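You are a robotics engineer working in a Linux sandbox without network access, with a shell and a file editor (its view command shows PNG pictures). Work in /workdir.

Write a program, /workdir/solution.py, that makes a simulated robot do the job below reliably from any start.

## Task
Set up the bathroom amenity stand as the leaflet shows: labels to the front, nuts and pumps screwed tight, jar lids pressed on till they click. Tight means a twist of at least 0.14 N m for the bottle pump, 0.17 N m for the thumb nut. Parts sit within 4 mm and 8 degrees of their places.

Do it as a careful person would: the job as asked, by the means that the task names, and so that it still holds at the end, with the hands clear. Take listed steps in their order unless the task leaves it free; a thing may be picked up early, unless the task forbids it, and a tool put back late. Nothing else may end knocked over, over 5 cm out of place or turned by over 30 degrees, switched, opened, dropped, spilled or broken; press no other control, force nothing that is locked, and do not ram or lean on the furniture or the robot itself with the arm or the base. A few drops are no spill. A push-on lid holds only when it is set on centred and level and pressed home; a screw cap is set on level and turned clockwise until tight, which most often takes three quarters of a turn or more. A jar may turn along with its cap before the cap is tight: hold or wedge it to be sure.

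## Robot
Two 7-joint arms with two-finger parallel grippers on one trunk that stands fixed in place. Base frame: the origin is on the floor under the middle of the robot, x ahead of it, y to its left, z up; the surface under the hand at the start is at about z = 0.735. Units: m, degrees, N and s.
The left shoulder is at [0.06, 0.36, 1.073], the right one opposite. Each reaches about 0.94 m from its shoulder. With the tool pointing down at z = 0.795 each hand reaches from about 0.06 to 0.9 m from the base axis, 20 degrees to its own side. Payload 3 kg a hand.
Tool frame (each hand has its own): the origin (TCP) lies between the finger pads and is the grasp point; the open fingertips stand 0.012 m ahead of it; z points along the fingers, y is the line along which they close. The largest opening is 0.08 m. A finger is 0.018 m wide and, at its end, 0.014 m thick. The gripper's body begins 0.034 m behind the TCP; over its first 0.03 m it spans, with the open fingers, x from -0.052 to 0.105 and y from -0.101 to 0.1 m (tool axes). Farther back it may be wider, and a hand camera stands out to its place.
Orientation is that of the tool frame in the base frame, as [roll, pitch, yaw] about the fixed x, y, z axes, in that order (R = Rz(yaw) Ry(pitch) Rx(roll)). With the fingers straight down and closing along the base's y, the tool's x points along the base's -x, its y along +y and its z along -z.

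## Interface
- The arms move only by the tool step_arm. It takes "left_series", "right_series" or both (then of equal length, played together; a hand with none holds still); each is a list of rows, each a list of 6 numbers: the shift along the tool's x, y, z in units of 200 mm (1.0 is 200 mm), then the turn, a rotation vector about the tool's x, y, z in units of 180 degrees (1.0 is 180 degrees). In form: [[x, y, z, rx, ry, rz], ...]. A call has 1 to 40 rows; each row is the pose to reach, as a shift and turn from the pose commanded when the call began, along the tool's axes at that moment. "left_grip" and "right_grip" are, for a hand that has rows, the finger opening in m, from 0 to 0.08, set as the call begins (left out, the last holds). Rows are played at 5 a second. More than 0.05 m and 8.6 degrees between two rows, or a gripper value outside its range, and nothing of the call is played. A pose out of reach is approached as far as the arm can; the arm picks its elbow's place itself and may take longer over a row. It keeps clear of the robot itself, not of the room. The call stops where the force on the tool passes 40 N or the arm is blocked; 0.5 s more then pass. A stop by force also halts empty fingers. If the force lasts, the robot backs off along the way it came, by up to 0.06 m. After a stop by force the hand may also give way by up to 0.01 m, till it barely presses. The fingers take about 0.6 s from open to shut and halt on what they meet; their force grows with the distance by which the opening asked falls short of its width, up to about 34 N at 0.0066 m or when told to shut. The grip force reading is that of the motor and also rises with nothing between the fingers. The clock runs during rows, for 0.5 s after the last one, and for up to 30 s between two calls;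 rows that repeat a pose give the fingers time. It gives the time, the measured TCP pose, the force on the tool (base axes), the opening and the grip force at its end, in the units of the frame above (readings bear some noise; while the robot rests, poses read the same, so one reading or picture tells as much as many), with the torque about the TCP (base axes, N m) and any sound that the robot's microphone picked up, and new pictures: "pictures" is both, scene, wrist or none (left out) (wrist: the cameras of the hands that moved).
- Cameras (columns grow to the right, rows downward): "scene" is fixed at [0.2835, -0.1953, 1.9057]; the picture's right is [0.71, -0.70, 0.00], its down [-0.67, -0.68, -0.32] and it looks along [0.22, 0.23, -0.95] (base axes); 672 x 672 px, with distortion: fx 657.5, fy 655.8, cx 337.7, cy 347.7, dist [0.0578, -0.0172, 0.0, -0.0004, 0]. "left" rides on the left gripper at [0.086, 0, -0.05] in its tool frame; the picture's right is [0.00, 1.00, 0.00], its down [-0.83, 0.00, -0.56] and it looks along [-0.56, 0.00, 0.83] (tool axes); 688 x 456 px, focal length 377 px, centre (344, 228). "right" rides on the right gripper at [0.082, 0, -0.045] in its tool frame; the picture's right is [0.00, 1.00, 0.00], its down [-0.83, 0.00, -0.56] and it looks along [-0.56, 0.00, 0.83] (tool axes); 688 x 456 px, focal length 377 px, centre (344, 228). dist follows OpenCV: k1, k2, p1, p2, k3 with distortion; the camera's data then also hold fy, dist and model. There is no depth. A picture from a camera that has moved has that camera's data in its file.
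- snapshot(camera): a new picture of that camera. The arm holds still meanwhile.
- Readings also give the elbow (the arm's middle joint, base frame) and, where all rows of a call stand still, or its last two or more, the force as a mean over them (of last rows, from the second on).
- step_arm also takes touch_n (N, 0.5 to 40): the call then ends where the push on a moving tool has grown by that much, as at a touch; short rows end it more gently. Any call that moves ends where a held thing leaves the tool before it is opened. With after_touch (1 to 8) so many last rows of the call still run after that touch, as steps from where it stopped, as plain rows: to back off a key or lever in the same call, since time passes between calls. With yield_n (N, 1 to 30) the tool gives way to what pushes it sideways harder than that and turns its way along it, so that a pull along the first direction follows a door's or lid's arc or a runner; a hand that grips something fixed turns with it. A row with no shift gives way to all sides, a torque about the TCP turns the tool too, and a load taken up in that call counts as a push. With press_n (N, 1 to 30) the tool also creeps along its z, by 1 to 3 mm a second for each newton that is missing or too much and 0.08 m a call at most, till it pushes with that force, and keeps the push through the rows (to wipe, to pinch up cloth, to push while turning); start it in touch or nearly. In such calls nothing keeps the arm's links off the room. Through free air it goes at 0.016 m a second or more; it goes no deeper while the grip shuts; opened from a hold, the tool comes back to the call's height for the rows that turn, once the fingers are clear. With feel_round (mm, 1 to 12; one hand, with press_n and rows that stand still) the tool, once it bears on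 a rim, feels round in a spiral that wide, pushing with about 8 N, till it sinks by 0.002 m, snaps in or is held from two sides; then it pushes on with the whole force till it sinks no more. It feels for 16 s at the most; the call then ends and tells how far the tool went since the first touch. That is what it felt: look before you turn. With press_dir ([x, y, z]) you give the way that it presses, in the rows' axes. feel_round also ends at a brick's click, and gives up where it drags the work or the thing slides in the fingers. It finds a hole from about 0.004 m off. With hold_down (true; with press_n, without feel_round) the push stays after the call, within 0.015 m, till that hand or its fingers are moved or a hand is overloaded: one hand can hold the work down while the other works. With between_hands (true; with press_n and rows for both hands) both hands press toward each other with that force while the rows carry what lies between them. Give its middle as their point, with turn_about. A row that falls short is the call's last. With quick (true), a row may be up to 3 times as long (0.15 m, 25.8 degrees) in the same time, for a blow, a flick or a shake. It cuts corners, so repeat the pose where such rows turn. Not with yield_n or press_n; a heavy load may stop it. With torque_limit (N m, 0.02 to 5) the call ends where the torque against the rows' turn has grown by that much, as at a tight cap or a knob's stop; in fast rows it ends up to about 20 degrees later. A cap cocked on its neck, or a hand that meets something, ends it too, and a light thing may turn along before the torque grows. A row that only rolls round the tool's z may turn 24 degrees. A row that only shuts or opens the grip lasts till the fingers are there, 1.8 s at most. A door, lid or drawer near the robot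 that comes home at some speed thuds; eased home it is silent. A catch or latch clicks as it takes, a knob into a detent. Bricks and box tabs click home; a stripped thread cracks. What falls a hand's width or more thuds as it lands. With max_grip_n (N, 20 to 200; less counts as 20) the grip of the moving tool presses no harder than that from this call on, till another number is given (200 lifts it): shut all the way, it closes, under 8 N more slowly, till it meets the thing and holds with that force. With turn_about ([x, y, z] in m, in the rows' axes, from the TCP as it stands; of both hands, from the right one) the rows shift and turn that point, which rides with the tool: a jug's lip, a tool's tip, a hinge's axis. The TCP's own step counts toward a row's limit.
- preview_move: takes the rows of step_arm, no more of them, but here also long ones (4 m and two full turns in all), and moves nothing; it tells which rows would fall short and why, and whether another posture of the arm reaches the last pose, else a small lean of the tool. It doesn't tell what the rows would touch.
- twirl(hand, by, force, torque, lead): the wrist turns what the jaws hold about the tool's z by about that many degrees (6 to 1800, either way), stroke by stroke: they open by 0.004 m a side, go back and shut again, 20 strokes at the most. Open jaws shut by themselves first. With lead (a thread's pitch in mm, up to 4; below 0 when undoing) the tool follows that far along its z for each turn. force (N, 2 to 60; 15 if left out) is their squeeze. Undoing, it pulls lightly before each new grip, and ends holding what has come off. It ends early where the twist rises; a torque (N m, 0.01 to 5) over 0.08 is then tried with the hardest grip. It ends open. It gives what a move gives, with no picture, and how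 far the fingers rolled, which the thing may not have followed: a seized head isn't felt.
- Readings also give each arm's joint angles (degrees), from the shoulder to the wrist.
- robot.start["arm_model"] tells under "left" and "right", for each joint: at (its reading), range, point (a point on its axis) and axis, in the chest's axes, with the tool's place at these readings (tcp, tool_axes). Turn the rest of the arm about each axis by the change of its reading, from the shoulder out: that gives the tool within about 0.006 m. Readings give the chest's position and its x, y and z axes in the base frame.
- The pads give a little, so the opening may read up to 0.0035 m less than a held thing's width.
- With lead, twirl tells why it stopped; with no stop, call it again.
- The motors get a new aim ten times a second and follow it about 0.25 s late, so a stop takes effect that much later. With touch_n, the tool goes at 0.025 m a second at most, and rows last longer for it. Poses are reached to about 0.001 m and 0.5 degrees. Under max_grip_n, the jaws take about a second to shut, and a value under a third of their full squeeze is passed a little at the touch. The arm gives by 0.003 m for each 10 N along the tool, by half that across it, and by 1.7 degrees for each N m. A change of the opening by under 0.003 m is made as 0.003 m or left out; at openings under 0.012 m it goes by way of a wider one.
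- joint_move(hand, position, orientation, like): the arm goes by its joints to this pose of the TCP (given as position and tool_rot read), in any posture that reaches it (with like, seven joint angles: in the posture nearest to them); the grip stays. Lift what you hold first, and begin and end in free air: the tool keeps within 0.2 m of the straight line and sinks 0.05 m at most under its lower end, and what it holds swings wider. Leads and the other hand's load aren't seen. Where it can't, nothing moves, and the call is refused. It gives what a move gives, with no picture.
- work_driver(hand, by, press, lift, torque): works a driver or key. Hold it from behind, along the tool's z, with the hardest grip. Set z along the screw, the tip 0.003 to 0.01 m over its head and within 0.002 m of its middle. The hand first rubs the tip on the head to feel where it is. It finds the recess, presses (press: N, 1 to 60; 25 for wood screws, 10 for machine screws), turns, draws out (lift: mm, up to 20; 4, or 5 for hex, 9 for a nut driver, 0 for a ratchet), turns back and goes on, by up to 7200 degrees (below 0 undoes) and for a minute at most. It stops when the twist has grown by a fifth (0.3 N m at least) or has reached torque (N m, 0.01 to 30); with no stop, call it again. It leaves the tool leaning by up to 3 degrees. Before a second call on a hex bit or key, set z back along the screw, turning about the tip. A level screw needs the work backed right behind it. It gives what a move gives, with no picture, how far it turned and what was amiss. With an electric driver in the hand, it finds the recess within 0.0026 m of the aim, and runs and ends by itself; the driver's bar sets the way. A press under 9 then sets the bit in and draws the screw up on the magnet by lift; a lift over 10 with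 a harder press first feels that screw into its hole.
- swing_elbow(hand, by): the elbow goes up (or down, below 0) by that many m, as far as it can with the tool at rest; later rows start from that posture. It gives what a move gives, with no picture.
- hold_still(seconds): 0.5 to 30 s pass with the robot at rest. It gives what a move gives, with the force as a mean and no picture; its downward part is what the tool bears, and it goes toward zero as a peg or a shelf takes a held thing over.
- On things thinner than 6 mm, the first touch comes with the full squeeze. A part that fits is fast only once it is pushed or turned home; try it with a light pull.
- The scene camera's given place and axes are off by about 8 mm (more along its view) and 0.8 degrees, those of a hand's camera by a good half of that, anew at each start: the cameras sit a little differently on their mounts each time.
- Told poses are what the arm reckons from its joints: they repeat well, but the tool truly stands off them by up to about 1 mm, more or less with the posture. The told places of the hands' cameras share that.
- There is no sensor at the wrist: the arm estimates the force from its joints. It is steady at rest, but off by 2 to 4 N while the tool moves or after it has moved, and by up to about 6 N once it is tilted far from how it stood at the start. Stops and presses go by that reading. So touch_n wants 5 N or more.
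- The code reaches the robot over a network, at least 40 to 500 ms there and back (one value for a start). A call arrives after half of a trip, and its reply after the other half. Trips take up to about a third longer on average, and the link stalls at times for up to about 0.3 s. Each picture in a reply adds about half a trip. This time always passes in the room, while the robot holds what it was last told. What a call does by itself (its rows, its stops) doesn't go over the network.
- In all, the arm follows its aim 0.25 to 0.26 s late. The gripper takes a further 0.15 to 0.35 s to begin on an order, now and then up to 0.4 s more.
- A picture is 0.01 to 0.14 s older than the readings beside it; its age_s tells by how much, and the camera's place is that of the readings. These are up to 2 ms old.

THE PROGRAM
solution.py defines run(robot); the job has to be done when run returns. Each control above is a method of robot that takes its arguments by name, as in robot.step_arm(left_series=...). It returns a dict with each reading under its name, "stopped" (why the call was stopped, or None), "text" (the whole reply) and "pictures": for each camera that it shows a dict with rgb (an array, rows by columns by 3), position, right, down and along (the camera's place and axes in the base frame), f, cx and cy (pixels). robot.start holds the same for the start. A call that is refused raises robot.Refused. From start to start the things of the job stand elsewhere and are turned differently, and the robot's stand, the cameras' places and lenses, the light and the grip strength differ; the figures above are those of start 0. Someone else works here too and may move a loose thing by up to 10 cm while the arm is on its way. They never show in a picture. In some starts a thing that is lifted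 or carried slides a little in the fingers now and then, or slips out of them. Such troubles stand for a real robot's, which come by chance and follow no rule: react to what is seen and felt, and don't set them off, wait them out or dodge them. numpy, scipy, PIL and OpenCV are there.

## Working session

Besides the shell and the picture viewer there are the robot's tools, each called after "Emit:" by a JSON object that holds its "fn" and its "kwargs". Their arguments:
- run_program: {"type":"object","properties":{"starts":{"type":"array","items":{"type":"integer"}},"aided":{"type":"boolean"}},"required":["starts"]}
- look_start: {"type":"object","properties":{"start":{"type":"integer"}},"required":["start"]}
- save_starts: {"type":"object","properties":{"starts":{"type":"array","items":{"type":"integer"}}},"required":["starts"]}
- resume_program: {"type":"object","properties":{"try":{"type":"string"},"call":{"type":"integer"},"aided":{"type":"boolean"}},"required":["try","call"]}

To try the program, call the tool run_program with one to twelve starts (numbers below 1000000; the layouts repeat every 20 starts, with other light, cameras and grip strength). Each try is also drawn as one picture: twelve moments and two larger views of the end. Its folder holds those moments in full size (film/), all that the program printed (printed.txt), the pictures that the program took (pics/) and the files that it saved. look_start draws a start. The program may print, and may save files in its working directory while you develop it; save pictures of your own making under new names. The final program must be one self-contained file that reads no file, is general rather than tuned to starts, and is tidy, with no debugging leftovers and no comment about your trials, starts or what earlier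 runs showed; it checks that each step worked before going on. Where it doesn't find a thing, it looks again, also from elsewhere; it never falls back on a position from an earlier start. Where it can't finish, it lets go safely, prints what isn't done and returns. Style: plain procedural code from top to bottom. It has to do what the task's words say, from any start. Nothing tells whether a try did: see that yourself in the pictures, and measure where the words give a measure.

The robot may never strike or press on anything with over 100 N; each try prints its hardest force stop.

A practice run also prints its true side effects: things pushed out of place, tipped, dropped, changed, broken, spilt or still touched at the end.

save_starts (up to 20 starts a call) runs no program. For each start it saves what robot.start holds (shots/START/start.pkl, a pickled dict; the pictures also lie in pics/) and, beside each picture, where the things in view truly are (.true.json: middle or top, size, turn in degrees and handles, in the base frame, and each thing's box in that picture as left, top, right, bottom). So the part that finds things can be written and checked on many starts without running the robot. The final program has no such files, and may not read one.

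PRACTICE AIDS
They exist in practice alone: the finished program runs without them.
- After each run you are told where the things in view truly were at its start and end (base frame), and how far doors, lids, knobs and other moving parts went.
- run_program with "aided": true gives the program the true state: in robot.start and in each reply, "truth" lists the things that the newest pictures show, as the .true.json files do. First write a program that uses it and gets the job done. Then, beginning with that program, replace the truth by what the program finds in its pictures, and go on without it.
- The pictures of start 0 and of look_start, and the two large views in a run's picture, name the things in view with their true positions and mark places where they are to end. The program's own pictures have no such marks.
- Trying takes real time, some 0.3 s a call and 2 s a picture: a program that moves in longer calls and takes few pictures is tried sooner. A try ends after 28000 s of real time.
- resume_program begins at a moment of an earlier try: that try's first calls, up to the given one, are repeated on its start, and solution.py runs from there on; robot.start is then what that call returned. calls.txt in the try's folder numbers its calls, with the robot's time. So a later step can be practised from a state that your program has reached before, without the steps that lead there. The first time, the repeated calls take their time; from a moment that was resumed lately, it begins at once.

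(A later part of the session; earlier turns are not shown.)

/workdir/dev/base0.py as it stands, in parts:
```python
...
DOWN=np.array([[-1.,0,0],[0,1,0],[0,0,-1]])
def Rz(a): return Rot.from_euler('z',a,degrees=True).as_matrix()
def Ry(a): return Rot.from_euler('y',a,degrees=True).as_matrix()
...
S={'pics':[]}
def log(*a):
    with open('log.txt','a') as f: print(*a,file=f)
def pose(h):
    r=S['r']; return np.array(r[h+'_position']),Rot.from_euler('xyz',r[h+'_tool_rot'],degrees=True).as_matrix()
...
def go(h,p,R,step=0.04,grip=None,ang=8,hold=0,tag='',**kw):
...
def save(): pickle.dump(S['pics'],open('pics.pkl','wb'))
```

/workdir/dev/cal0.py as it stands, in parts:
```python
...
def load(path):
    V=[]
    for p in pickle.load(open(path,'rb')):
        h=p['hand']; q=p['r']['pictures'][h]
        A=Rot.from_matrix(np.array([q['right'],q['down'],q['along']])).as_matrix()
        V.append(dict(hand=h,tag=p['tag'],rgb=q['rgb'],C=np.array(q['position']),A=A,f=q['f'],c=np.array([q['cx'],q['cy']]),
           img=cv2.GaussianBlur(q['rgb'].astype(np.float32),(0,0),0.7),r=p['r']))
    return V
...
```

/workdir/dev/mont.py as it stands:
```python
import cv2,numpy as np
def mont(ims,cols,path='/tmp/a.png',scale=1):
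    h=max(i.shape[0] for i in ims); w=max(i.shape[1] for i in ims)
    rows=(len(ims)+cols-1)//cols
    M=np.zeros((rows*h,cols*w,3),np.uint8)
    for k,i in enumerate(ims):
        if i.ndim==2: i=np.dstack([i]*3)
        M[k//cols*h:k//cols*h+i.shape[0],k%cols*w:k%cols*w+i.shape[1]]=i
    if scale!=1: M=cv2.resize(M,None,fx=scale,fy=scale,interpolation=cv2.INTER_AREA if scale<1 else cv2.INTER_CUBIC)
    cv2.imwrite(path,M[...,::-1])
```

```bash
cd /workdir; sed 's/\[[-0-9., ]*\] \([0-9.]*\)$/w\1/; s/the force on the tool changed by as much as was asked.*got/TOUCH/' runs/006_start14/log.txt | grep -v '^left  \|^right  ' | cut -c1-420 | head -60; cd dev; python3 -c "
from cal0 import *
W=load('../runs/006_start14/pics.pkl');print([(i,v['tag']) for i,v in enumerate(W)])
f=lambda t:[v['rgb'][::-1,::-1] for v in W if v['tag']==t]
mont([f('bottle_hover')[1],f('bar_up')[0],f('bar_hover')[0],f('nut_hover')[0],f('nut_up')[1],f('result')[2]],2)
" >/dev/null
```

```text
left bottle t 11.4 err [-0.7 -0.7  0. ] [ 0.12 -0.16 -0.3 ] None [-0.4, -0.2, 0.5] w0.0439
left bottle_up t 13.7 err [0.7 0.7 0. ] [-0.18  0.24  0.2 ] None [0.1, -0.4, -0.9] w0.0439
left bottle_hover t 18.8 err [ 0.1  0.2 -0.6] [0.2 0.1 0.1] None [-0.5, -0.2, -1.8] w0.0439
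left bottle_seat t 23.7 err [ 0.6 -0.3  3.3] [-0.2 -0.1  0.1] stopped in row 19 (left hand): TOUCH [-0.4, 0.4, 0.1] w0.0439
left after t 27.3 err [ 0.   2.4 -0.6] [ 0.1 -0.1  0.4] None [-1.0, 0.6, -0.4] w0.05
left bottle t 37.1 err [1.8 0.  7.8] [-1.13 -1.45 -0.51] None [-10.9, 1.4, 26.4] w0.0439
left bottle_up t 39.2 err [  5.2  -5.  -15.3] [2.41 3.39 0.94] None [-1.4, 0.6, -1.5] w0.0439
left bottle_hover t 44.1 err [-0.  -0.5 -0.5] [-0.2  0.2  0.3] None [0.1, -0.5, 0.7] w0.0439
left bottle_seat t 46.0 err [ 0.7 -0.6 21.5] [-0.  -0.   0.4] stopped in row 5 (left hand): TOUCH [0.3, -0.3, 0.5] w0.0439
left after t 49.6 err [ 0.1 -0.1 -0.4] [-0.1 -0.   0. ] None [-0.4, -0.6, -0.1] w0.05
left bottle t 59.0 err [ 0.5 -0.3 -0.4] [ 0.2 -0.2  0.1] None [-2.5, 0.1, 0.6] w0.0439
left bottle_up t 61.3 err [ 0.1  0.  -0.2] [-0.  -0.   0.1] None [-0.7, 0.6, -1.9] w0.0439
left bottle_hover t 66.2 err [-0.5 -0.6  0.5] [0.1 0.1 0.1] None [-1.6, 0.2, -0.7] w0.0439
left bottle_seat t 71.3 err [0.1 0.3 2.5] [-0.  -0.   0.1] stopped in row 20 (left hand): TOUCH [-1.2, 0.3, 0.8] w0.0439
left after t 74.5 err [-0.4 -1.4 -1. ] [-0.1 -0.  -0.1] None [-1.8, 0.2, 0.1] w0.05
right bar t 88.5 err [ 4.1  1.6 23.9] [0.69 5.1  0.23] stopped in row 2 (right hand): the force on the tool passed its limit at 41 N (the readings are from after the stop); the commanded pose is now the measured one [-1.7, 1.2, 0.3] w0.015
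right bar_up t 90.9 err [-1.5 -1.   0.1] [ 0.1 -0.8 -0.2] None [-0.6, 0.0, 1.6] w0.0555
right bar_hover t 94.9 err [ 0.4 -0.5 -0.1] [0.1 0.1 0. ] None [-1.4, 0.5, 0.6] w0.0555
right bar_seat t 100.9 err [0.3 0.2 0.4] [-0.3 -0.2  0. ] None [-0.9, -0.3, 1.1] w0.0555
right after t 104.0 err [-0.6  0.  -0.2] [0. 0. 0.] None [-0.9, 1.2, -0.4] w0.0555
left nut t 117.4 err [ 0.2 -0.9 -0.5] [-0.1  0.  -0. ] None [-0.4, 0.0, 0.2] w0.022
left nut_up t 120.1 err [-0.6  0.5  0.2] [-0.  -0.2 -0. ] None [-0.1, -0.7, -0.5] w0.022
left nut_hover t 124.8 err [ 0.4 -0.2 -0.1] [0.1 0.  0.1] None [-0.3, 1.2, 1.4] w0.022
left nut_seat t 127.5 err [-0.   0.2  8.8] [0.1 0.  0.1] stopped in row 9 (left hand): TOUCH [-1.6, 0.0, 1.7] w0.022
    ['stops so far: 1, the hardest at 41 N', 'fingers rolled: 1150.0', 'strokes: 7'] [-0.05, 0.02, -0.08]
[0.6294 0.0876 0.8598] [-179.7, 0.5, -70.4] 188.9 0.035
    ['stops so far: 1, the hardest at 41 N', 'fingers rolled: 1013.0', 'strokes: 8', 'stopped: the twist at the wrist rose to the torque asked for'] [0.24, 0.01, -0.12]
[0.6282 0.0867 0.8595] [-179.3, -1.1, 42.7] 264.6 0.035
left after t 268.0 err [-0.5 -0.3  0. ] [-0.   0.   0.1] None [0.3, -1.1, -0.7] w0.0399
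left nut t 280.4 err [ 0.2 -0.4  0.5] [ 0.   0.1 -0.3] None [-0.6, 0.4, 1.3] w0.0
left nut_up t 283.1 err [-1.1 -0.1 -0.5] [-0.1 -0.1  0.2] None [-0.9, 0.2, -0.8] w0.0
left nut_hover t 288.6 err [ 0.5 -0.4  0. ] [-0.1  0.  -0.1] None [-1.0, -0.3, 0.3] w0.0
left nut_seat t 291.9 err [-0.2  0.2  8.2] [-0.1  0.  -0.1] stopped in row 13 (left hand): TOUCH [-0.3, -0.1, 1.8] w0.0
    ['stops so far: 1, the hardest at 41 N', 'fingers rolled: 0.0', 'strokes: 0', 'stopped: the jaws are shut, and hold nothing'] [0.0, -0.03, -0.08]
[ 0.6303 -0.143   0.8617] [-179.9, 0.0, 179.9] 294.1 0.0
left after t 297.9 err [0.3 0.2 0.3] [0. 0. 0.] None [0.0, 0.4, -0.8] w0.0401
left pump t 308.7 err [-0.1  0.3  0.6] [-0.1  0.3 -0.2] None [-1.0, -0.1, 1.3] w0.0295
left pump_up t 310.8 err [-0.1 -0.7  0.2] [ 0.2 -0.3  0.3] None [-1.5, 0.4, -0.2] w0.0295
left pump_over t 315.4 err [-0.  -0.6 -0.1] [-0.2  0.  -0. ] None [0.5, 0.3, 0.7] w0.0295
left pump_hover t 323.1 err [-0.2 -0.4 -0.2] [-0.3  0.  -0. ] None [-0.7, 0.6, 0.5] w0.0295
left pump_seat t 325.9 err [-0.4  0.3 13. ] [-0.2 -0.1 -0. ] stopped in row 10 (left hand): TOUCH [-0.2, -0.1, 1.0] w0.0295
    ['stops so far: 1, the hardest at 41 N', 'fingers rolled: 1040.0', 'strokes: 8', 'stopped: the twist at the wrist rose to the torque asked for'] [0.1, 0.09, -0.11]
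[0.6283 0.0368 0.8602] [-179.9, 0.0, 57.1] 398.8 0.0456
left after t 402.4 err [-0.7  0.   0.1] [0. 0. 0.] None [-0.6, -0.5, -0.5] w0.0395
left result t 407.5 err [0.7 0.1 0.7] [ 0.1 -0.3  0. ] None [-0.8, 0.4, -0.4] w0.0395
left pump t 417.7 err [-0.1 -0.1  0.3] [-0.1 -0.1 -0.1] None [-1.2, -0.4, 1.0] w0.0295
left pump_up t 419.8 err [0.2 0.2 0.4] [-0.1 -0.1 -0.1] None [-1.5, -1.1, -0.4] w0.0295
left pump_over t 424.3 err [ 0.9 -0.   0. ] [-0.   0.2  0.3] None [-0.5, 0.6, -0.2] w0.0295
left pump_hover t 432.0 err [ 0.6 -0.6  0.1] [ 0.   0.2 -0.2] None [-0.7, -0.8, 0.7] w0.0295
left pump_seat t 434.4 err [ 0.1  0.2 12.9] [ 0.   0.1 -0.2] stopped in row 8 (left hand): TOUCH [-1.1, 0.3, 1.0] w0.0295
    ["left joints allow a turn about the tool's z of: [210.0, -170.0]", 'stops so far: 1, the hardest at 41 N'] [0.19, 0.21, -0.05]
[ 0.6307 -0.0286  0.866 ] [-179.8, 0.1, 119.7] 437.5 [-2.6, 0.8, 2.5]
    ["left joints allow a turn about the tool's z of: [150.0, -230.0]", 'stops so far: 1, the hardest at 41 N'] [0.15, 0.28, -0.17]
[ 0.6305 -0.0277  0.8652] [-179.9, 0.4, 60.1] 440.6 [-3.1, 0.7, 2.4]
    ["left joints allow a turn about the tool's z of: [90.0, -290.0]", 'stops so far: 1, the hardest at 41 N'] [0.26, -0.04, -0.16]
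[ 0.6308 -0.0283  0.8648] [180.0, 0.1, 0.1] 445.3 [-2.2, 0.8, 3.6]
    ["left joints allow a turn about the tool's z of: [210.0, -170.0]", 'stops so far: 1, the hardest at 41 N'] [0.16, 0.06, -0.1]
[ 0.6307 -0.0296  0.864 ] [179.8, 0.1, 120.0] 460.5 [-2.2, 0.3, 4.2]
    ["left joints allow a turn about the tool's z of: [150.0, -230.0]", 'stops so far: 1, the hardest at 41 N'] [0.13, 0.11, -0.02]
[ 0.6306 -0.0295  0.8635] [-179.7, 0.0, 59.6] 464.0 [-2.1, 0.2, 2.2]
```

View /tmp/a.png

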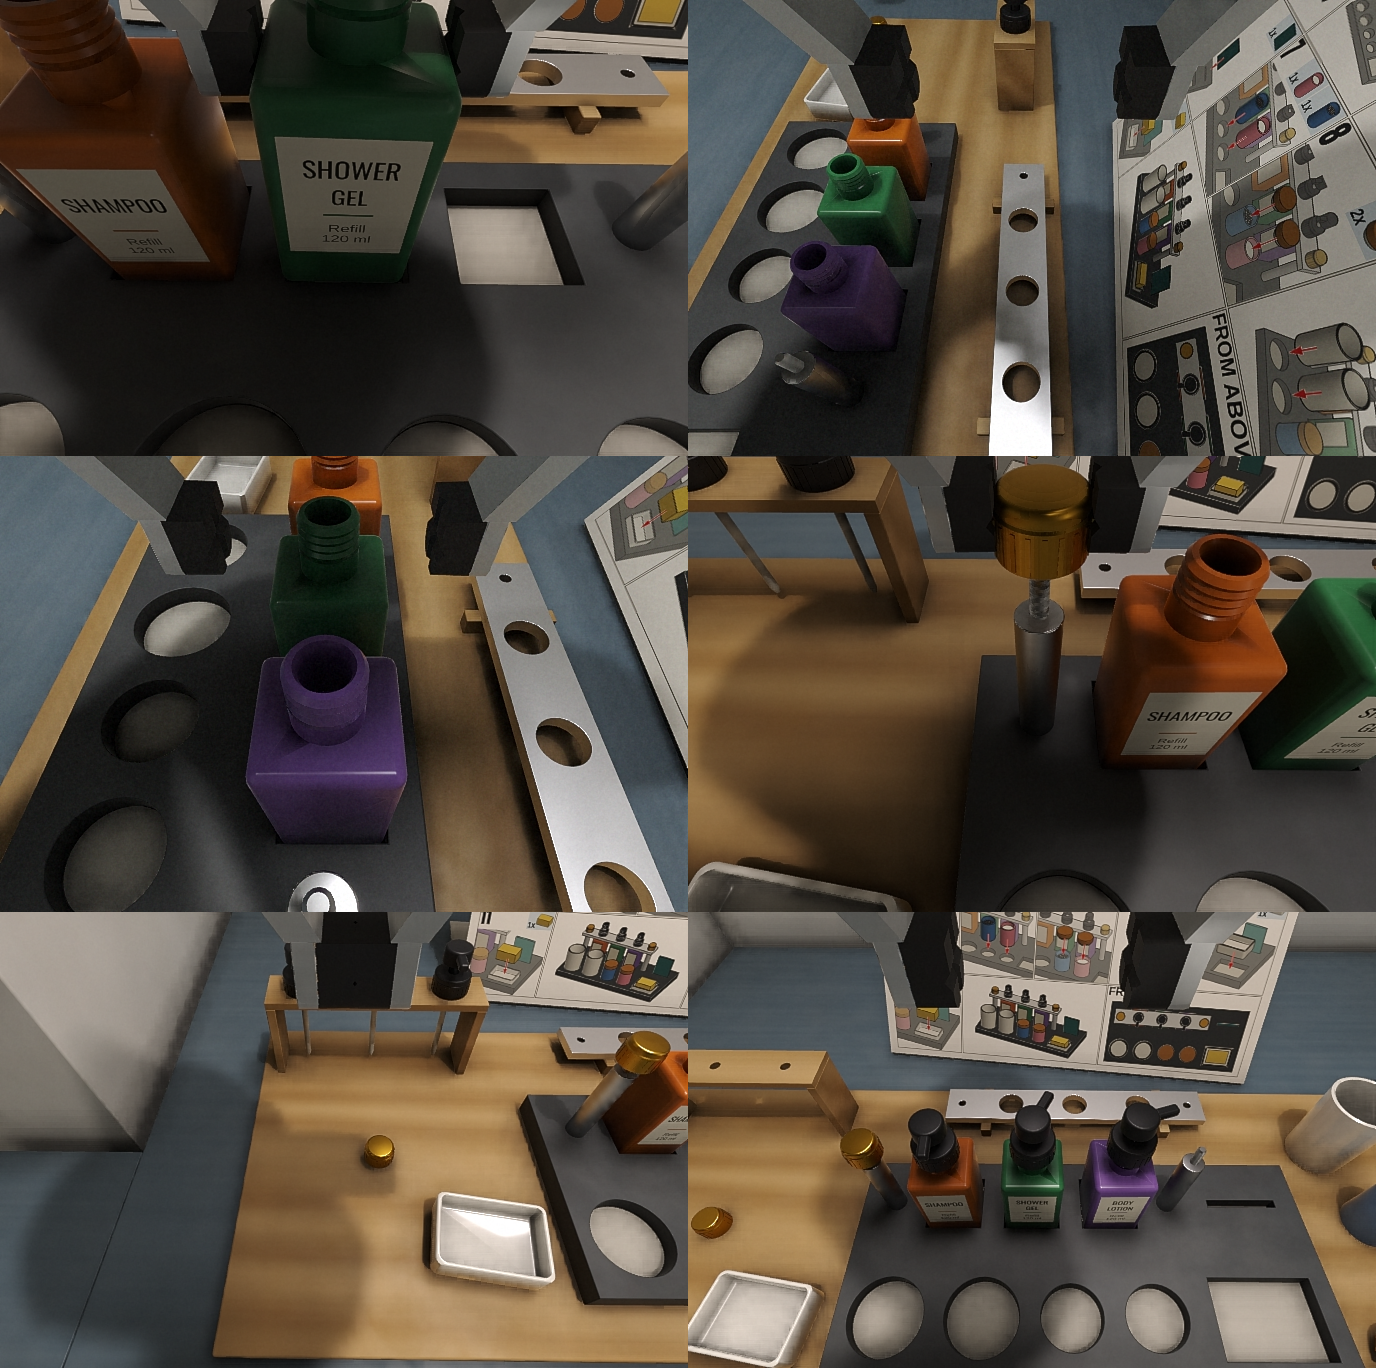

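```bash
cd /workdir; sed 's/\[[-0-9., ]*\] \([0-9.]*\)$/w\1/; s/the force on the tool changed by as much as was asked.*got/TOUCH/' runs/006_start14/log.txt | awk '/t 434.4/{f=1} f' | sed 's/"left joints allow[^"]*", //; s/.stops so far[^N]*N.//' | cut -c1-170 | paste -sd' ' | sed 's/left  t/\nt/g; s/left \([a-z]\)/\n\1/g' | cut -c1-420 | grep -v "None.*w0.0[34][0-9]* *$" | head -40; ls -la --time-style=full-iso runs/006_start14/ | head
```

```text
pump_seat t 434.4 err [ 0.1  0.2 12.9] [ 0.   0.1 -0.2] stopped in row 8 (
hand): TOUCH [-1.1, 0.3, 1.0] w0.0295     [] [0.19, 0.21, -0.05] [ 0.6307 -0.0286  0.866 ] [-179.8, 0.1, 119.7] 437.5 [-2.6, 0.8, 2.5]     [] [0.15, 0.28, -0.17] [ 0.6305 -0.0277  0.8652] [-179.9, 0.4, 60.1] 440.6 [-3.1, 0.7, 2.4]     [] [0.26, -0.04, -0.16] [ 0.6308 -0.0283  0.8648] [180.0, 0.1, 0.1] 445.3 [-2.2, 0.8, 3.6] 
t 456.2 err [ 0.  -0.2 -0.4] [0.3 0.1 0.1] None [-1.4, 0.5, 0.1] w0.0295     [] [0.16, 0.06, -0.1] [ 0.6307 -0.0296  0.864 ] [179.8, 0.1, 120.0] 460.5 [-2.2, 0.3, 4.2]     [] [0.13, 0.11, -0.02] [ 0.6306 -0.0295  0.8635] [-179.7, 0.0, 59.6] 464.0 [-2.1, 0.2, 2.2]     [] [0.1, 0.23, -0.04] [ 0.6302 -0.0291  0.8631] [-179.7, -0.2, -0.4] 467.0 [-3.0, 0.1, 5.2] 
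t 478.2 err [0.3 0.2 0.1] [ 0.1 -0.2  0. ] None [-0.9, -0.2, 2.6] w0.0295     [] [0.32, 0.15, -0.14] [ 0.6304 -0.0291  0.8627] [179.9, 0.0, 120.1] 481.3 [-1.5, 1.0, 4.5]     [] [-0.03, 0.04, -0.11] [ 0.6309 -0.0286  0.8624] [-179.6, 0.0, 59.9] 486.4 [-1.4, 0.0, 3.9]     [] [0.0, 0.1, -0.08] [ 0.631  -0.0288  0.8619] [-179.7, 0.2, -0.1] 490.6 [0.3, 0.9, 4.0] 
t 500.6 err [ 0.1  1.  -0.6] [-0.1 -0.1 -0.1] None [-0.2, -2.0, 0.2] w0.0295     [, 'stopped in row 6 (
hand): the torque grew by the amount asked; the commanded pose is now the measured one'] [0.04, 0.15, -0.19] [ 0.6312 -0.0288  0.8612] [179.8, 0.1, 155.4] 503.3 [-1.3, -0.7, -0.1] 
pump t 521.5 err [ 0.3  0.5 -0.2] [ 0.1 -0.1  0.2] None [-0.3, -0.8, 0.7] w0.0295 
pump_up t 523.6 err [-0.6 -0.6  0. ] [ 0.1 -0.1  0.2] None [-0.3, -0.3, -0.3] w0.0295 
t 526.0 err [-0.4  0.8  0.5] [ 0.  -0.  -0.1] None [-1.1, 0.0, 0.0] w0.0295 
t 527.1 err [-0.9 -0.7 -0.3] [-0.01  0.14 -0.1 ] None [-0.8, -0.6, 0.9] w0.0295 
pump_over t 528.2 err [-0.1 -0.1  0. ] [-0.01  0.14 -0.1 ] None [-0.7, -0.6, 0.6] w0.0295 
t 532.8 err [ 0.4  0.7 -0.3] [-0.01  0.14 -0.1 ] None [-1.2, -0.5, 0.8] w0.0295 
t 533.7 err [0.4 0.4 0.1] [ 0.24 -0.33 -0.1 ] None [-1.5, -0.4, -0.1] w0.0295 
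t 534.8 err [-0.5 -0.3  1. ] [-0.08  0.06  0.4 ] None [-1.4, -0.3, 0.2] w0.0295 
pump_hover t 535.9 err [-0.2 -0.4 -0.4] [-0.08  0.06 -0.1 ] None [-1.5, -0.3, 0.4] w0.0295 
pump_seat t 538.8 err [ 0.5 -0.2 12. ] [-0.08  0.06 -0.1 ] stopped in row 11 (
hand): TOUCH [-1.3, 0.6, 1.0] w0.0295     [] [0.0, 0.07, -0.04] [ 0.6308 -0.0934  0.865 ] [180.0, 0.0, 80.0] 541.9 [-1.4, 0.1, 3.7]     [] [0.17, 0.1, 0.1] [ 0.6306 -0.0934  0.8646] [179.9, -0.2, 19.7] 545.0 [-1.2, 0.9, 4.2]     [] [0.07, 0.15, -0.12] [ 0.6306 -0.0933  0.8641] [-180.0, -0.2, -40.1] 548.0 [-0.9, -0.4, 2.8] 
t 558.4 err [-0.3 -0.2  0.6] [ 0.09 -0.21  0.  ] None [0.2, 0.2, 3.0] w0.0295     [, 'stopped in row 8 (
hand): the torque grew by the amount asked; the commanded pose is now the measured one'] [-0.06, 0.04, -0.01] [ 0.6296 -0.094   0.8643] [179.6, -0.3, 109.3] 561.7 [-0.8, 0.7, 1.9] 
total 31596
drwxr-xr-x 4 agent agent     4096 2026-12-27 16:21:18.917082381 +0000 .
drwxr-xr-x 7 agent agent     4096 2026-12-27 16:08:19.297049498 +0000 ..
-rw-r--r-- 1 agent agent     3435 1970-01-01 00:00:00.000000000 +0000 calls.txt
drwxr-xr-x 2 agent agent     4096 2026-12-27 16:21:18.873082379 +0000 film
-rw-r--r-- 1 agent agent  1151584 1970-01-01 00:00:00.000000000 +0000 film.png
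-rw-r--r-- 1 agent agent    24642 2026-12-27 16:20:58.725081529 +0000 log.txt
drwxr-xr-x 2 agent agent     4096 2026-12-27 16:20:58.714725383 +0000 pics
-rw-r--r-- 1 agent agent 31135130 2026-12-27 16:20:58.749081530 +0000 pics.pkl
-rw-r--r-- 1 agent agent        0 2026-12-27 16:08:19.570878362 +0000 printed.txt
```

```bash
cd /workdir
cat dev/base0.py - > dev/base1.py <<'E'
T0=time.time()
def T(r,h,*a):
    t=r['text'].split('\n'); log(' #',*a,[l[:150] for l in t if not l.startswith(('left_','right_','chest','time','stops so')) and 'joints allow' not in l], 'mz',r[h+'_moment'][2],'f',r[h+'_wrist_force'],r[h+'_position'],r[h+'_tool_rot'][2],'t',r['time_s'],'real',round(time.time()-T0))
def call(h,fn,*a,**k):
    S['r']=r=getattr(S['robot'],fn)(**k); T(r,h,*a); return r
def mv(h,p,R,grip=None,**k):
    go(h,p,R,grip=grip,hold=1,step=0.049); return go(h,p,R,hold=1,**k)
def pick(h,p,R,w,tag,up=0.97):
    p=np.array(p); go(h,[*pose(h)[0][:2],up],pose(h)[1],step=.049); go(h,[p[0],p[1],up],R,grip=w,step=.049); go(h,p+[0,0,0.04],R,hold=2)
    go(h,p,R,step=0.01,hold=2); r=go(h,p,R,grip=0,hold=3,tag=tag); T(r,h,tag,'grip',r[h+'_gripper_width'],r[h+'_gripper_force'],np.round(np.array(r[h+'_position'])-p,4)); go(h,[p[0],p[1],up],R,step=0.04,hold=1,pictures='wrist',tag=tag+'_up')
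def put(h,p,R,tag,pre=0.015,up=0.97,w=None,tol=0.003):
    p=np.array(p); go(h,[p[0],p[1],up],R,step=.049); mv(h,p+[0,0,pre],R,pictures='wrist',tag=tag+'_hover')
    r=go(h,p-[0,0,0.003],R,step=0.0015,touch_n=6,tag=tag+'_seat'); T(r,h,tag,'seat',np.round(np.array(r[h+'_position'])-p,4))
    if r[h+'_position'][2]-p[2]>tol:
        r=call(h,'step_arm',tag,'feel',**{h+'_series':[[0]*6]*5},press_n=8,feel_round=4,press_dir=list(R.T@[0,0,-1.]))
    if w: rel(h,w)
def rel(h,w):
    p,R=pose(h); go(h,p,R,grip=w,hold=2); go(h,p+[0,0,0.06],R,step=0.02,pictures='wrist',tag='after')
def turn(h,deg,dz=0,rate=23.5,**k):
    n=int(np.ceil(abs(deg)/rate))
    return call(h,'step_arm','turn',deg,**{h+'_series':[[0,0,dz*i/n/0.2,0,0,deg*i/n/180] for i in range(1,n+1)]},**k)
def allow(h):
    import re
    return eval(re.search(r'allow a turn[^\[]*(\[.*\])',S['r']['text']).group(1))
def screw(h,lead,w,n,psi0):
    for i in range(n):
        z0=pose(h)[0][2]
        r=turn(h,270,lead*0.75,torque_limit=0.4)
        if r['stopped']: break
        p,R=pose(h); go(h,p,R,grip=w,hold=1); q=r[h+'_joint angles'][6]
        turn(h,-270); go(h,*pose(h),grip=0,hold=2)
E
cat dev/base1.py - > solution.py <<'E'
def run(robot):
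    import os
    S['robot']=robot; S['r']=robot.start; s=int(os.getcwd().split('start')[-1])
    L=np.array([0.5854,-0.0702,0]); Rr=np.array([0.5858,-0.0691,0])
    try:
      if s==14:
        R=Rz(90)@DOWN
        go('left',[0.45,0.4,1.05],DOWN)
        pick('right',[0.7403,-0.0691,0.7695],R,0.055,'bar',up=.9)
        put('right',[0.40,-0.1,0.7485],R,'barpark',w=0.055,up=.9)
        go('right',[0.42,-0.5,1.05],DOWN)
        for (x,y,yaw,o),py in (((0.6319,0.1719,0,0),-.023),):
            pick('left',[x,y,0.7445+0.072],Rz(yaw+o)@DOWN,0.06,'bottle')
            put('left',L+[0.045,py,0.7525+0.072],Rz(o)@DOWN,'bottle',w=0.05)
        go('left',[0.45,0.4,1.05],DOWN)
        pick('right',[0.40,-0.1,0.7485],R,0.055,'bar',up=.9)
        put('right',Rr+[0.045,0.042,0.833+0.0135],R,'bar',pre=0.024,w=0.055,up=.9)
        go('right',[0.42,-0.5,1.05],DOWN)
        R=Rz(70)@DOWN
        pick('left',[0.5412,0.3218,0.7445+0.0145],DOWN,0.04,'nut')
        put('left',L+[0.045,.157,0.841+0.0145],R,'nut',pre=0.013,tol=0.009)
        screw('left',0.001,0.032,10,70)
        for tq in (0.3,0.6,1.5):
            call('left','twirl','twirl',tq,hand='left',by=120,force=15,torque=tq,lead=1.0); go('left',*pose('left'),pictures='wrist',tag='nut_tq')
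        rel('left',0.04)
        go('left',[*pose('left')[0][:2],0.97],Rz(-70)@DOWN)
        pick('left',[0.73,0.1908,0.8385],DOWN,0.045,'pump')
        R=Rz(50)@DOWN
        go('left',[*(L[:2]+[0.045,-.023]),0.97],R); mv('left',L+[0.045,-.023,0.95],R)
        go('left',L+[0.045,-.023,0.875],R,step=0.005,touch_n=6)
        put('left',L+[0.045,-.023,0.842+0.0135],R,'pump',pre=0.017,up=0.875,tol=0.0115)
        screw('left',0.003,0.04,6,70)
        for tq in (0.3,0.6,1.5):
            call('left','twirl','twirl',tq,hand='left',by=120,force=15,torque=tq,lead=3.0); go('left',*pose('left'),pictures='wrist',tag='pump_tq')
        rel('left',0.04)
      if s==34:
        go('left',[0.45,0.4,1.05],DOWN)
        pick('right',[0.6203,-0.4743,0.7445+0.068],DOWN,0.025,'sign')
        put('right',Rr+[0.0454,-0.1382,0.7525+0.068],Rz(90)@DOWN,'sign',w=0.02)
        for (x,y),py,o in (((0.6222,-0.3243),.012,0),((0.6222,-0.4023),-.050,25)):
            pick('right',[x,y,0.7445+0.048],Rz(o)@DOWN,0.056,'jar')
            put('right',Rr+[-0.045,py,0.7525+0.048],Rz(o)@DOWN,'jar',w=0.048)
        for (x,y),py,o in (((0.5172,-0.2993),.012,25),((0.525,-0.3893),-.050,25)):
            R=Rz(o)@DOWN
            pick('right',[x,y,0.7445+0.018],R,0.058,'lid')
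            p=Rr+[-0.045,py,0.7525+0.052-0.0065+0.018]
            put('right',p,R,'lid',tol=0.0055,pre=0.012)
            if py>0:
                for f in (10,20,28): call('right','step_arm','press held',f,right_series=[[0]*6]*10,press_n=f)
            rel('right',0.05); go('right',p+[0,0,0.03],R,grip=0.0,hold=3)
            r=go('right',p,R,step=0.0015,touch_n=6); T(r,'right','lid top')
            for f in (8,15,22,30): call('right','step_arm','press',f,right_series=[[0]*6]*8,press_n=f)
            go('right',p+[0,0,0.05],R,pictures='wrist',tag='lid_done')
        pick('right',[0.6972,-0.3063,0.7445+0.076],Rz(-20)@DOWN,0.07,'mug')
        put('right',Rr+[-0.045,0.078,0.7525+0.076],Rz(0)@DOWN,'mug',w=0.062)
        pick('right',[0.517,-0.4954,0.7445+0.026],Rz(35)@DOWN,0.07,'soap')
        put('right',[0.4,-0.3,0.7355+0.026],Rz(0)@DOWN,'soap',w=0.064)
        go('right',[0.42,-0.5,1.05],DOWN)
        R=Rz(81.3-90)@DOWN
        pick('left',np.array([0.5379,0.1758,0.7445+0.021])+R@[0,-0.0365,0],R,0.02,'dish')
        put('left',[0.4,0.1,0.7355+0.021],DOWN,'dish',w=0.02)
      if s==54:
        go('right',[0.45,-0.5,1.05],DOWN)
        R=Rz(90)@Ry(-55)@DOWN
        go('left',[0.5,0.35,1.05],Rz(90)@DOWN,grip=0)
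        for x,z in ((0.65,0.98),(0.75,0.98)):
            go('left',[x,0.42,z],R,hold=2); r=go('left',[x,0.47,z],R,step=0.0015,touch_n=6); T(r,'left','wall',np.round(pose('left')[0]+R@[0,0,0.0125]-L,4)); go('left',[x,0.42,z],R)
        go('left',[0.5,0.35,1.05],Rz(90)@DOWN)
        for i in range(4): T(go('left',[0.5,0.35-0.3*(i%2==0),1.05],DOWN,step=0.01),'left','free')
    finally: save()
E
```

```text
(no output)
```

Emit:
{"fn": "run_program", "kwargs": {"starts": [14,34,54]}}

```text
start 14: the program ran to its end; ended at 344 s after 135 calls; force stops 0; side effects: none; picture: runs/007_start14/film.png
truly, at the start (base frame, m): tooth mug middle [0.697, -0.307, 0.783], turned -87.0 degrees; tooth mug middle [0.746, -0.416, 0.783], turned 173.0 degrees; cotton bud jar middle [0.622, -0.325, 0.77], turned -90.0 degrees; cotton pad jar middle [0.622, -0.403, 0.77], turned -90.0 degrees; soap dish middle [0.538, 0.176, 0.756], turned 81.0 degrees; small sign middle [0.62, -0.475, 0.781], turned 0.0 degrees; shampoo bottle middle [0.636, 0.347, 0.795], turned -53.0 degrees; shower gel bottle middle [0.661, 0.242, 0.795], turned -60.0 degrees; body lotion bottle middle [0.632, 0.172, 0.795], turned -90.0 degrees; locking bar middle [0.74, -0.07, 0.76], turned -90.0 degrees; soap bar middle [0.517, -0.496, 0.757], turned -55.0 degrees; bottle pump middle [0.725, 0.315, 0.807], turned -90.0 degrees; bottle pump middle [0.725, 0.253, 0.807], turned -90.0 degrees; bottle pump middle [0.725, 0.191, 0.807], turned -90.0 degrees; thumb nut middle [0.541, 0.322, 0.752], turned 110.0 degrees; thumb nut middle [0.53, 0.275, 0.752], turned -90.0 degrees
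truly, at the end (base frame, m): tooth mug middle [0.697, -0.307, 0.783], turned -87.0 degrees; tooth mug middle [0.746, -0.416, 0.783], turned 173.0 degrees; cotton bud jar middle [0.622, -0.325, 0.77], turned -90.0 degrees; cotton pad jar middle [0.622, -0.403, 0.77], turned -90.0 degrees; soap dish middle [0.538, 0.176, 0.756], turned 81.0 degrees; small sign middle [0.62, -0.475, 0.781], turned 0.0 degrees; shampoo bottle middle [0.636, 0.347, 0.795], turned -53.0 degrees; shower gel bottle middle [0.661, 0.242, 0.795], turned -60.0 degrees; body lotion bottle middle [0.629, -0.093, 0.803], turned -90.0 degrees; locking bar middle [0.629, -0.028, 0.837], turned -91.0 degrees; soap bar middle [0.517, -0.496, 0.757], turned -55.0 degrees; bottle pump middle [0.725, 0.315, 0.807], turned -90.0 degrees; bottle pump middle [0.725, 0.253, 0.807], turned -90.0 degrees; bottle pump middle [0.625, -0.097, 0.824], turned -40.0 degrees; thumb nut middle [0.63, 0.087, 0.849], turned 159.0 degrees; thumb nut middle [0.53, 0.275, 0.752], turned -90.0 degrees

start 34: the program ran to its end; ended at 252 s after 116 calls; force stops 1, the hardest at 52 N; side effects: none; picture: runs/007_start34/film.png
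truly, at the start (base frame, m): tooth mug middle [0.697, -0.307, 0.783], turned -87.0 degrees; tooth mug middle [0.746, -0.416, 0.783], turned 173.0 degrees; cotton bud jar middle [0.622, -0.325, 0.77], turned -90.0 degrees; cotton pad jar middle [0.622, -0.403, 0.77], turned -90.0 degrees; soap dish middle [0.538, 0.176, 0.756], turned 81.0 degrees; small sign middle [0.62, -0.475, 0.781], turned 0.0 degrees; shampoo bottle middle [0.636, 0.347, 0.795], turned -53.0 degrees; shower gel bottle middle [0.661, 0.242, 0.795], turned -60.0 degrees; body lotion bottle middle [0.632, 0.172, 0.795], turned -90.0 degrees; locking bar middle [0.74, -0.07, 0.76], turned -90.0 degrees; soap bar middle [0.517, -0.496, 0.757], turned -55.0 degrees; bottle pump middle [0.725, 0.315, 0.807], turned -90.0 degrees; bottle pump middle [0.725, 0.253, 0.807], turned -90.0 degrees; bottle pump middle [0.725, 0.191, 0.807], turned -90.0 degrees; thumb nut middle [0.541, 0.322, 0.752], turned 110.0 degrees; thumb nut middle [0.53, 0.275, 0.752], turned -90.0 degrees
truly, at the end (base frame, m): tooth mug middle [0.541, 0.009, 0.791], turned -67.0 degrees; tooth mug middle [0.746, -0.416, 0.783], turned 173.0 degrees; cotton bud jar middle [0.542, -0.057, 0.778], turned -90.0 degrees; cotton pad jar middle [0.542, -0.12, 0.778], turned -87.0 degrees; soap dish middle [0.54, 0.176, 0.756], turned 81.0 degrees; small sign middle [0.632, -0.208, 0.789], turned 90.0 degrees; shampoo bottle middle [0.636, 0.347, 0.795], turned -53.0 degrees; shower gel bottle middle [0.661, 0.242, 0.795], turned -60.0 degrees; body lotion bottle middle [0.632, 0.172, 0.795], turned -90.0 degrees; locking bar middle [0.74, -0.07, 0.76], turned -90.0 degrees; soap bar middle [0.401, -0.3, 0.748], turned -90.0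 degrees; bottle pump middle [0.725, 0.315, 0.807], turned -90.0 degrees; bottle pump middle [0.725, 0.253, 0.807], turned -90.0 degrees; bottle pump middle [0.725, 0.191, 0.807], turned -90.0 degrees; thumb nut middle [0.541, 0.322, 0.752], turned 110.0 degrees; thumb nut middle [0.53, 0.275, 0.752], turned -90.0 degrees

start 54: the program ran to its end; ended at 57 s after 13 calls; force stops 0; side effects: none; picture: runs/007_start54/film.png
truly, at the start (base frame, m): tooth mug middle [0.697, -0.307, 0.783], turned -87.0 degrees; tooth mug middle [0.746, -0.416, 0.783], turned 173.0 degrees; cotton bud jar middle [0.622, -0.325, 0.77], turned -90.0 degrees; cotton pad jar middle [0.622, -0.403, 0.77], turned -90.0 degrees; soap dish middle [0.538, 0.176, 0.756], turned 81.0 degrees; small sign middle [0.62, -0.475, 0.781], turned 0.0 degrees; shampoo bottle middle [0.636, 0.347, 0.795], turned -53.0 degrees; shower gel bottle middle [0.661, 0.242, 0.795], turned -60.0 degrees; body lotion bottle middle [0.632, 0.172, 0.795], turned -90.0 degrees; locking bar middle [0.74, -0.07, 0.76], turned -90.0 degrees; soap bar middle [0.517, -0.496, 0.757], turned -55.0 degrees; bottle pump middle [0.725, 0.315, 0.807], turned -90.0 degrees; bottle pump middle [0.725, 0.253, 0.807], turned -90.0 degrees; bottle pump middle [0.725, 0.191, 0.807], turned -90.0 degrees; thumb nut middle [0.541, 0.322, 0.752], turned 110.0 degrees; thumb nut middle [0.53, 0.275, 0.752], turned -90.0 degrees
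truly, at the end (base frame, m): tooth mug middle [0.697, -0.307, 0.783], turned -87.0 degrees; tooth mug middle [0.746, -0.416, 0.783], turned 173.0 degrees; cotton bud jar middle [0.622, -0.325, 0.77], turned -90.0 degrees; cotton pad jar middle [0.622, -0.403, 0.77], turned -90.0 degrees; soap dish middle [0.538, 0.176, 0.756], turned 81.0 degrees; small sign middle [0.62, -0.475, 0.781], turned 0.0 degrees; shampoo bottle middle [0.636, 0.347, 0.795], turned -53.0 degrees; shower gel bottle middle [0.661, 0.242, 0.795], turned -60.0 degrees; body lotion bottle middle [0.632, 0.172, 0.795], turned -90.0 degrees; locking bar middle [0.74, -0.07, 0.76], turned -90.0 degrees; soap bar middle [0.517, -0.496, 0.757], turned -55.0 degrees; bottle pump middle [0.725, 0.315, 0.807], turned -90.0 degrees; bottle pump middle [0.725, 0.253, 0.807], turned -90.0 degrees; bottle pump middle [0.725, 0.191, 0.807], turned -90.0 degrees; thumb nut middle [0.541, 0.322, 0.752], turned 110.0 degrees; thumb nut middle [0.53, 0.275, 0.752], turned -90.0 degrees
```

```bash
cd /workdir; for d in $(ls -d runs/* | tail -3); do echo $d; stat -c '%y' $d/printed.txt $d/log.txt; grep '^ #' $d/log.txt | sed 's/the force on the tool changed by as much as was asked[^]]*/TOUCH/; s/; the commanded pose is now the measured one//; s/stopped in row//; s/(left hand)://; s/(right hand)://; s/ #//; s/, / /g' | grep -v 'turn -270' | cut -c1-300; done
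```

```text
runs/007_start14
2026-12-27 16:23:56.671886908 +0000
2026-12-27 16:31:20.685107763 +0000
 bar grip 0.0378 22.2 [ 0.0004 -0.0005 -0.0001] [] mz -0.03 f [-1.4 -0.2 1.1] [0.7407 -0.0696 0.7694] -90.0 t 12.4 real 10
 barpark seat [ 0.0007  0.     -0.0003] [" 12  TOUCH] mz 0.22 f [-0.4 0.8 0.8] [0.4007 -0.1 0.7482] -89.9 t 23.9 real 22
 bottle grip 0.0439 22.5 [-0.0001  0.0001 -0.0006] [] mz -0.24 f [-0.5 1.7 0.4] [0.6318 0.172 0.8159] -179.8 t 40.5 real 35
 bottle seat [ 0.0003 -0.0002 -0.0006] [" 13  TOUCH] mz -0.09 f [0.2 0.1 1.4] [0.6307 -0.0934 0.8239] 179.9 t 50.5 real 48
 bar grip 0.0378 22.1 [ 0.0002 -0.0002 -0.0001] [] mz -0.05 f [-0.6 0.1 0.0] [0.4002 -0.1002 0.7484] -89.8 t 68.5 real 62
 bar seat [ 0.     -0.0002 -0.0004] [" 18  TOUCH] mz -0.02 f [-0.9 -0.1 1.1] [0.6308 -0.0273 0.8461] -90.3 t 78.8 real 74
 nut grip 0.022 22.1 [ 0.0004 -0.0001  0.0004] [] mz 0.01 f [-1.0 0.8 0.0] [0.5416 0.3217 0.7594] 179.6 t 95.6 real 84
 nut seat [ 0.0003 -0.0001  0.0064] [" 7  TOUCH] mz -0.06 f [-0.3 0.7 1.3] [0.6307 0.0867 0.8619] -110.0 t 105.1 real 97
 turn 270 [] mz -0.01 f [-1.1 2.5 1.0] [0.6304 0.0865 0.8614] -19.8 t 108.3 real 104
 turn 270 [] mz -0.06 f [-1.7 -0.6 -0.2] [0.6305 0.0866 0.8604] -20.0 t 117.6 real 118
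 turn 270 [] mz -0.07 f [-1.1 0.7 1.2] [0.6305 0.0867 0.8599] -20.4 t 126.7 real 131
 turn 270 [] mz -0.14 f [-0.4 0.0 0.7] [0.6305 0.0864 0.8586] -20.1 t 136.2 real 148
 turn 270 [] mz -0.22 f [-0.9 -0.6 0.4] [0.6301 0.0865 0.8581] -20.3 t 146.2 real 160
 turn 270 [] mz -0.19 f [-0.7 -0.7 1.1] [0.6306 0.0864 0.8571] -19.9 t 155.5 real 173
 turn 270 [] mz -0.14 f [-0.5 0.7 0.2] [0.6301 0.0866 0.8566] -20.0 t 165.2 real 188
 turn 270 [] mz 0.05 f [0.0 -1.4 0.2] [0.6302 0.0865 0.8562] -20.2 t 174.4 real 204
 turn 270 [] mz 0.0 f [2.1 0.2 0.4] [0.6305 0.0868 0.8551] -19.9 t 185.3 real 220
 turn 270 [' 4  the torque grew by the amount asked'] mz 0.06 f [-0.2 1.5 1.5] [0.6304 0.0868 0.8548] 176.1 t 193.3 real 229
 twirl 0.3 ['fingers rolled: 120.0' 'strokes: 3'] mz -0.11 f [-0.3 0.5 -0.3] [0.6306 0.0872 0.855] 96.5 t 210.8 real 255
 twirl 0.6 ['fingers rolled: 120.0' 'strokes: 2'] mz -0.14 f [0.5 0.0 0.0] [0.6306 0.0873 0.8554] -23.6 t 220.3 real 271
 twirl 1.5 ['fingers rolled: 120.0' 'strokes: 2'] mz -0.05 f [-0.8 0.8 0.4] [0.6304 0.0871 0.8559] -23.5 t 236.1 real 294
 pump grip 0.0295 22.3 [-0.0004 -0.0002  0.0002] [] mz -0.03 f [0.6 -1.0 0.6] [0.7296 0.1906 0.8387] 180.0 t 253.1 real 308
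 pump seat [-0.0001  0.      0.0095] [" 9  TOUCH] mz 0.08 f [0.3 -1.0 0.3] [0.6303 -0.0932 0.865] -130.2 t 269.1 real 328
 turn 270 [] mz -0.15 f [0.6 0.6 1.3] [0.6305 -0.0927 0.863] -39.4 t 272.2 real 336
 turn 270 [] mz -0.02 f [-1.1 0.0 2.4] [0.6301 -0.0932 0.8603] -40.2 t 281.3 real 352
 turn 270 [] mz 0.03 f [-1.1 0.5 4.9] [0.6298 -0.093 0.8586] -40.3 t 290.7 real 368
 turn 270 [] mz 0.09 f [-0.9 -0.6 1.1] [0.6299 -0.0931 0.8554] -39.8 t 300.1 real 381
 turn 270 [' 3  the torque grew by the amount asked'] mz -0.05 f [-1.0 0.4 -0.4] [0.6301 -0.093 0.8559] -165.4 t 307.7 real 388
 twirl 0.3 ['fingers rolled: 12.0' 'strokes: 2' 'stopped: the twist at the wrist rose to the torque asked for'] mz -0.03 f [-1.2 -0.7 0.7] [0.6305 -0.0926 0.856] 174.9 t 319.9 real 405
 twirl 0.6 ['fingers rolled: 120.0' 'strokes: 2'] mz -0.09 f [-1.2 -1.0 0.4] [0.63 -0.0936 0.8561] 55.1 t 330.6 real 425
 twirl 1.5 ['fingers rolled: 120.0' 'strokes: 2'] mz -0.05 f [-0.9 -1.0 0.9] [0.6281 -0.0906 0.8563] -64.9 t 339.8 real 439
runs/007_start34
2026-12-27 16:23:54.975733505 +0000
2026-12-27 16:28:40.653101013 +0000
 sign grip 0.0045 20.5 [0.0004 0.     0.0005] [] mz 0.05 f [1.2 -0.9 0.9] [0.6207 -0.4743 0.813] 179.9 t 10.8 real 9
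 sign seat [ 0.0005 -0.0001  0.0005] [] mz 0.08 f [-2.2 -1.9 5.7] [0.6317 -0.2074 0.821] -90.0 t 22.4 real 23
 jar grip 0.0435 20.5 [ 0.0003 -0.0008  0.0004] [] mz -0.05 f [0.8 0.3 0.8] [0.6225 -0.3251 0.7929] 179.8 t 36.1 real 36
 jar seat [0.0003 0.0001 0.0004] [" 13  TOUCH] mz 0.06 f [1.9 -1.1 0.5] [0.5411 -0.057 0.8009] 179.7 t 46.8 real 49
 jar grip 0.0435 21.4 [0.0005 0.0004 0.0004] [] mz 0.07 f [0.5 0.2 -0.6] [0.6227 -0.4019 0.7929] -155.1 t 61.7 real 61
 jar seat [0.0007 0.0008 0.011 ] [" 4  TOUCH] mz 0.04 f [1.2 -1.5 1.1] [0.5415 -0.1183 0.8115] -155.2 t 72.1 real 75
 jar feel ['the right tool went since the first touch: [0.0046 0.0 0.0008]' ' 5  it sank and bears again or is held from two sides'] mz -0.04 f [-0.6 -0.2 2.3] [0.5465 -0.1187 0.8013] -152.5 t 82.5 real 96
 lid grip 0.0434 21.1 [ 0.0001  0.0008 -0.    ] [] mz -0.08 f [1.1 -1.0 0.1] [0.5173 -0.2985 0.7625] -154.9 t 94.9 real 106
 lid seat [0.0009 0.0001 0.0007] [" 11  TOUCH] mz 0.02 f [-0.4 -0.9 0.7] [0.5417 -0.057 0.8167] -154.9 t 106.5 real 120
 press held 10 [] mz -0.01 f [-0.9 -2.4 9.6] [0.5419 -0.0568 0.8163] -154.9 t 109.3 real 126
 press held 20 [] mz -0.02 f [-4.9 -4.9 20.8] [0.542 -0.0566 0.8162] -154.9 t 112.1 real 134
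 press held 28 [] mz -0.02 f [-7.2 -6.5 27.5] [0.5423 -0.0564 0.8161] -154.9 t 114.9 real 139
 lid top ['heard: snap' " 14  TOUCH] mz 0.11 f [0.4 -0.5 -0.7] [0.5406 -0.0571 0.8285] -155.4 t 124.5 real 149
 press 8 [] mz 0.14 f [-2.8 -2.4 8.2] [0.5409 -0.057 0.8285] -155.3 t 126.8 real 154
 press 15 [] mz 0.15 f [-4.2 -4.1 16.2] [0.541 -0.0569 0.8285] -155.3 t 129.3 real 159
 press 22 [] mz 0.18 f [-5.2 -4.7 22.6] [0.5411 -0.0569 0.8284] -155.3 t 131.7 real 164
 press 30 [] mz 0.19 f [-7.5 -6.4 29.4] [0.5413 -0.0569 0.8284] -155.3 t 134.1 real 169
 lid grip 0.0432 20.5 [ 0.0001 -0.0003 -0.    ] [] mz -0.04 f [0.7 -1.8 2.5] [0.5251 -0.3896 0.7625] -155.0 t 145.2 real 176
 lid seat [ 0.0004 -0.0009  0.0008] [" 10  TOUCH] mz -0.06 f [0.7 -1.0 2.4] [0.5412 -0.12 0.8168] -155.1 t 156.8 real 190
 lid top [" 14  TOUCH] mz 0.06 f [0.5 -0.5 1.2] [0.5411 -0.1192 0.8286] -154.8 t 166.0 real 197
 press 8 [] mz 0.04 f [-1.2 -1.2 8.0] [0.5416 -0.1187 0.8284] -154.8 t 168.4 real 201
 press 15 ['heard: snap'] mz 0.07 f [-5.2 -4.0 17.2] [0.5411 -0.1189 0.8276] -154.8 t 170.8 real 204
 press 22 [] mz 0.1 f [-6.4 -4.9 21.7] [0.5413 -0.1188 0.8276] -154.7 t 173.3 real 208
 press 30 [] mz 0.07 f [-6.7 -5.5 29.7] [0.5414 -0.1187 0.8275] -154.8 t 175.7 real 212
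 mug grip 0.0565 21.0 [ 0.0001 -0.0005  0.0003] [] mz -0.12 f [1.4 -0.3 -1.1] [0.6973 -0.3068 0.8208] 160.3 t 186.1 real 223
 mug seat [ 0.0006 -0.      0.0001] [" 13  TOUCH] mz 0.04 f [1.6 -0.8 -0.6] [0.5414 0.0089 0.8286] -179.9 t 197.1 real 236
 soap grip 0.0554 21.1 [0.     0.0002 0.0001] [] mz 0.0 f [2.1 0.2 1.1] [0.517 -0.4952 0.7706] -145.1 t 212.3 real 250
 soap seat [0.0005 0.0002 0.0005] [" 13  TOUCH] mz 0.04 f [-0.3 1.0 -1.0] [0.4005 -0.2998 0.762] 179.8 t 222.9 real 259
 dish grip 0.0237 0.1 [0.0009 0.0046 0.0087] [' 2  the force on the tool passed its limit at 52 N (the readings are from after the stop); the commanded pose is now the mea'] mz 0.0 f [-0.6 1.8 -1.8] [0.5333 0.1443 0.7742] 171.0 t 239.0 real 274
 dish seat [ 0.      0.0001 -0.0028] [] mz 0.06 f [-1.3 0.9 -0.2] [0.4 0.1001 0.7537] -179.8 t 249.0 real 283
runs/007_start54
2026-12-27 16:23:56.825089041 +0000
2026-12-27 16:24:30.606215300 +0000
 wall [0.0643 0.5353 0.9729] [" 26  TOUCH] mz 0.14 f [0.5 -3.9 1.8] [0.6497 0.4549 0.9801] -90.2 t 15.3 real 8
 wall [0.1637 0.5348 0.9723] [" 27  TOUCH] mz 0.08 f [-0.1 -2.0 1.4] [0.7491 0.4544 0.9795] -90.1 t 25.4 real 15
 free [] mz -0.04 f [0.1 0.3 0.2] [0.5014 0.0501 1.0511] -180.0 t 36.4 real 21
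 free [] mz -0.04 f [0.6 -1.9 2.4] [0.4985 0.35 1.0508] -180.0 t 43.1 real 25
 free [] mz 0.02 f [1.5 0.3 0.6] [0.5009 0.0501 1.0483] -179.9 t 49.9 real 30
 free [] mz 0.02 f [0.0 -3.1 -0.1] [0.5008 0.3499 1.0493] 180.0 t 56.6 real 33
```

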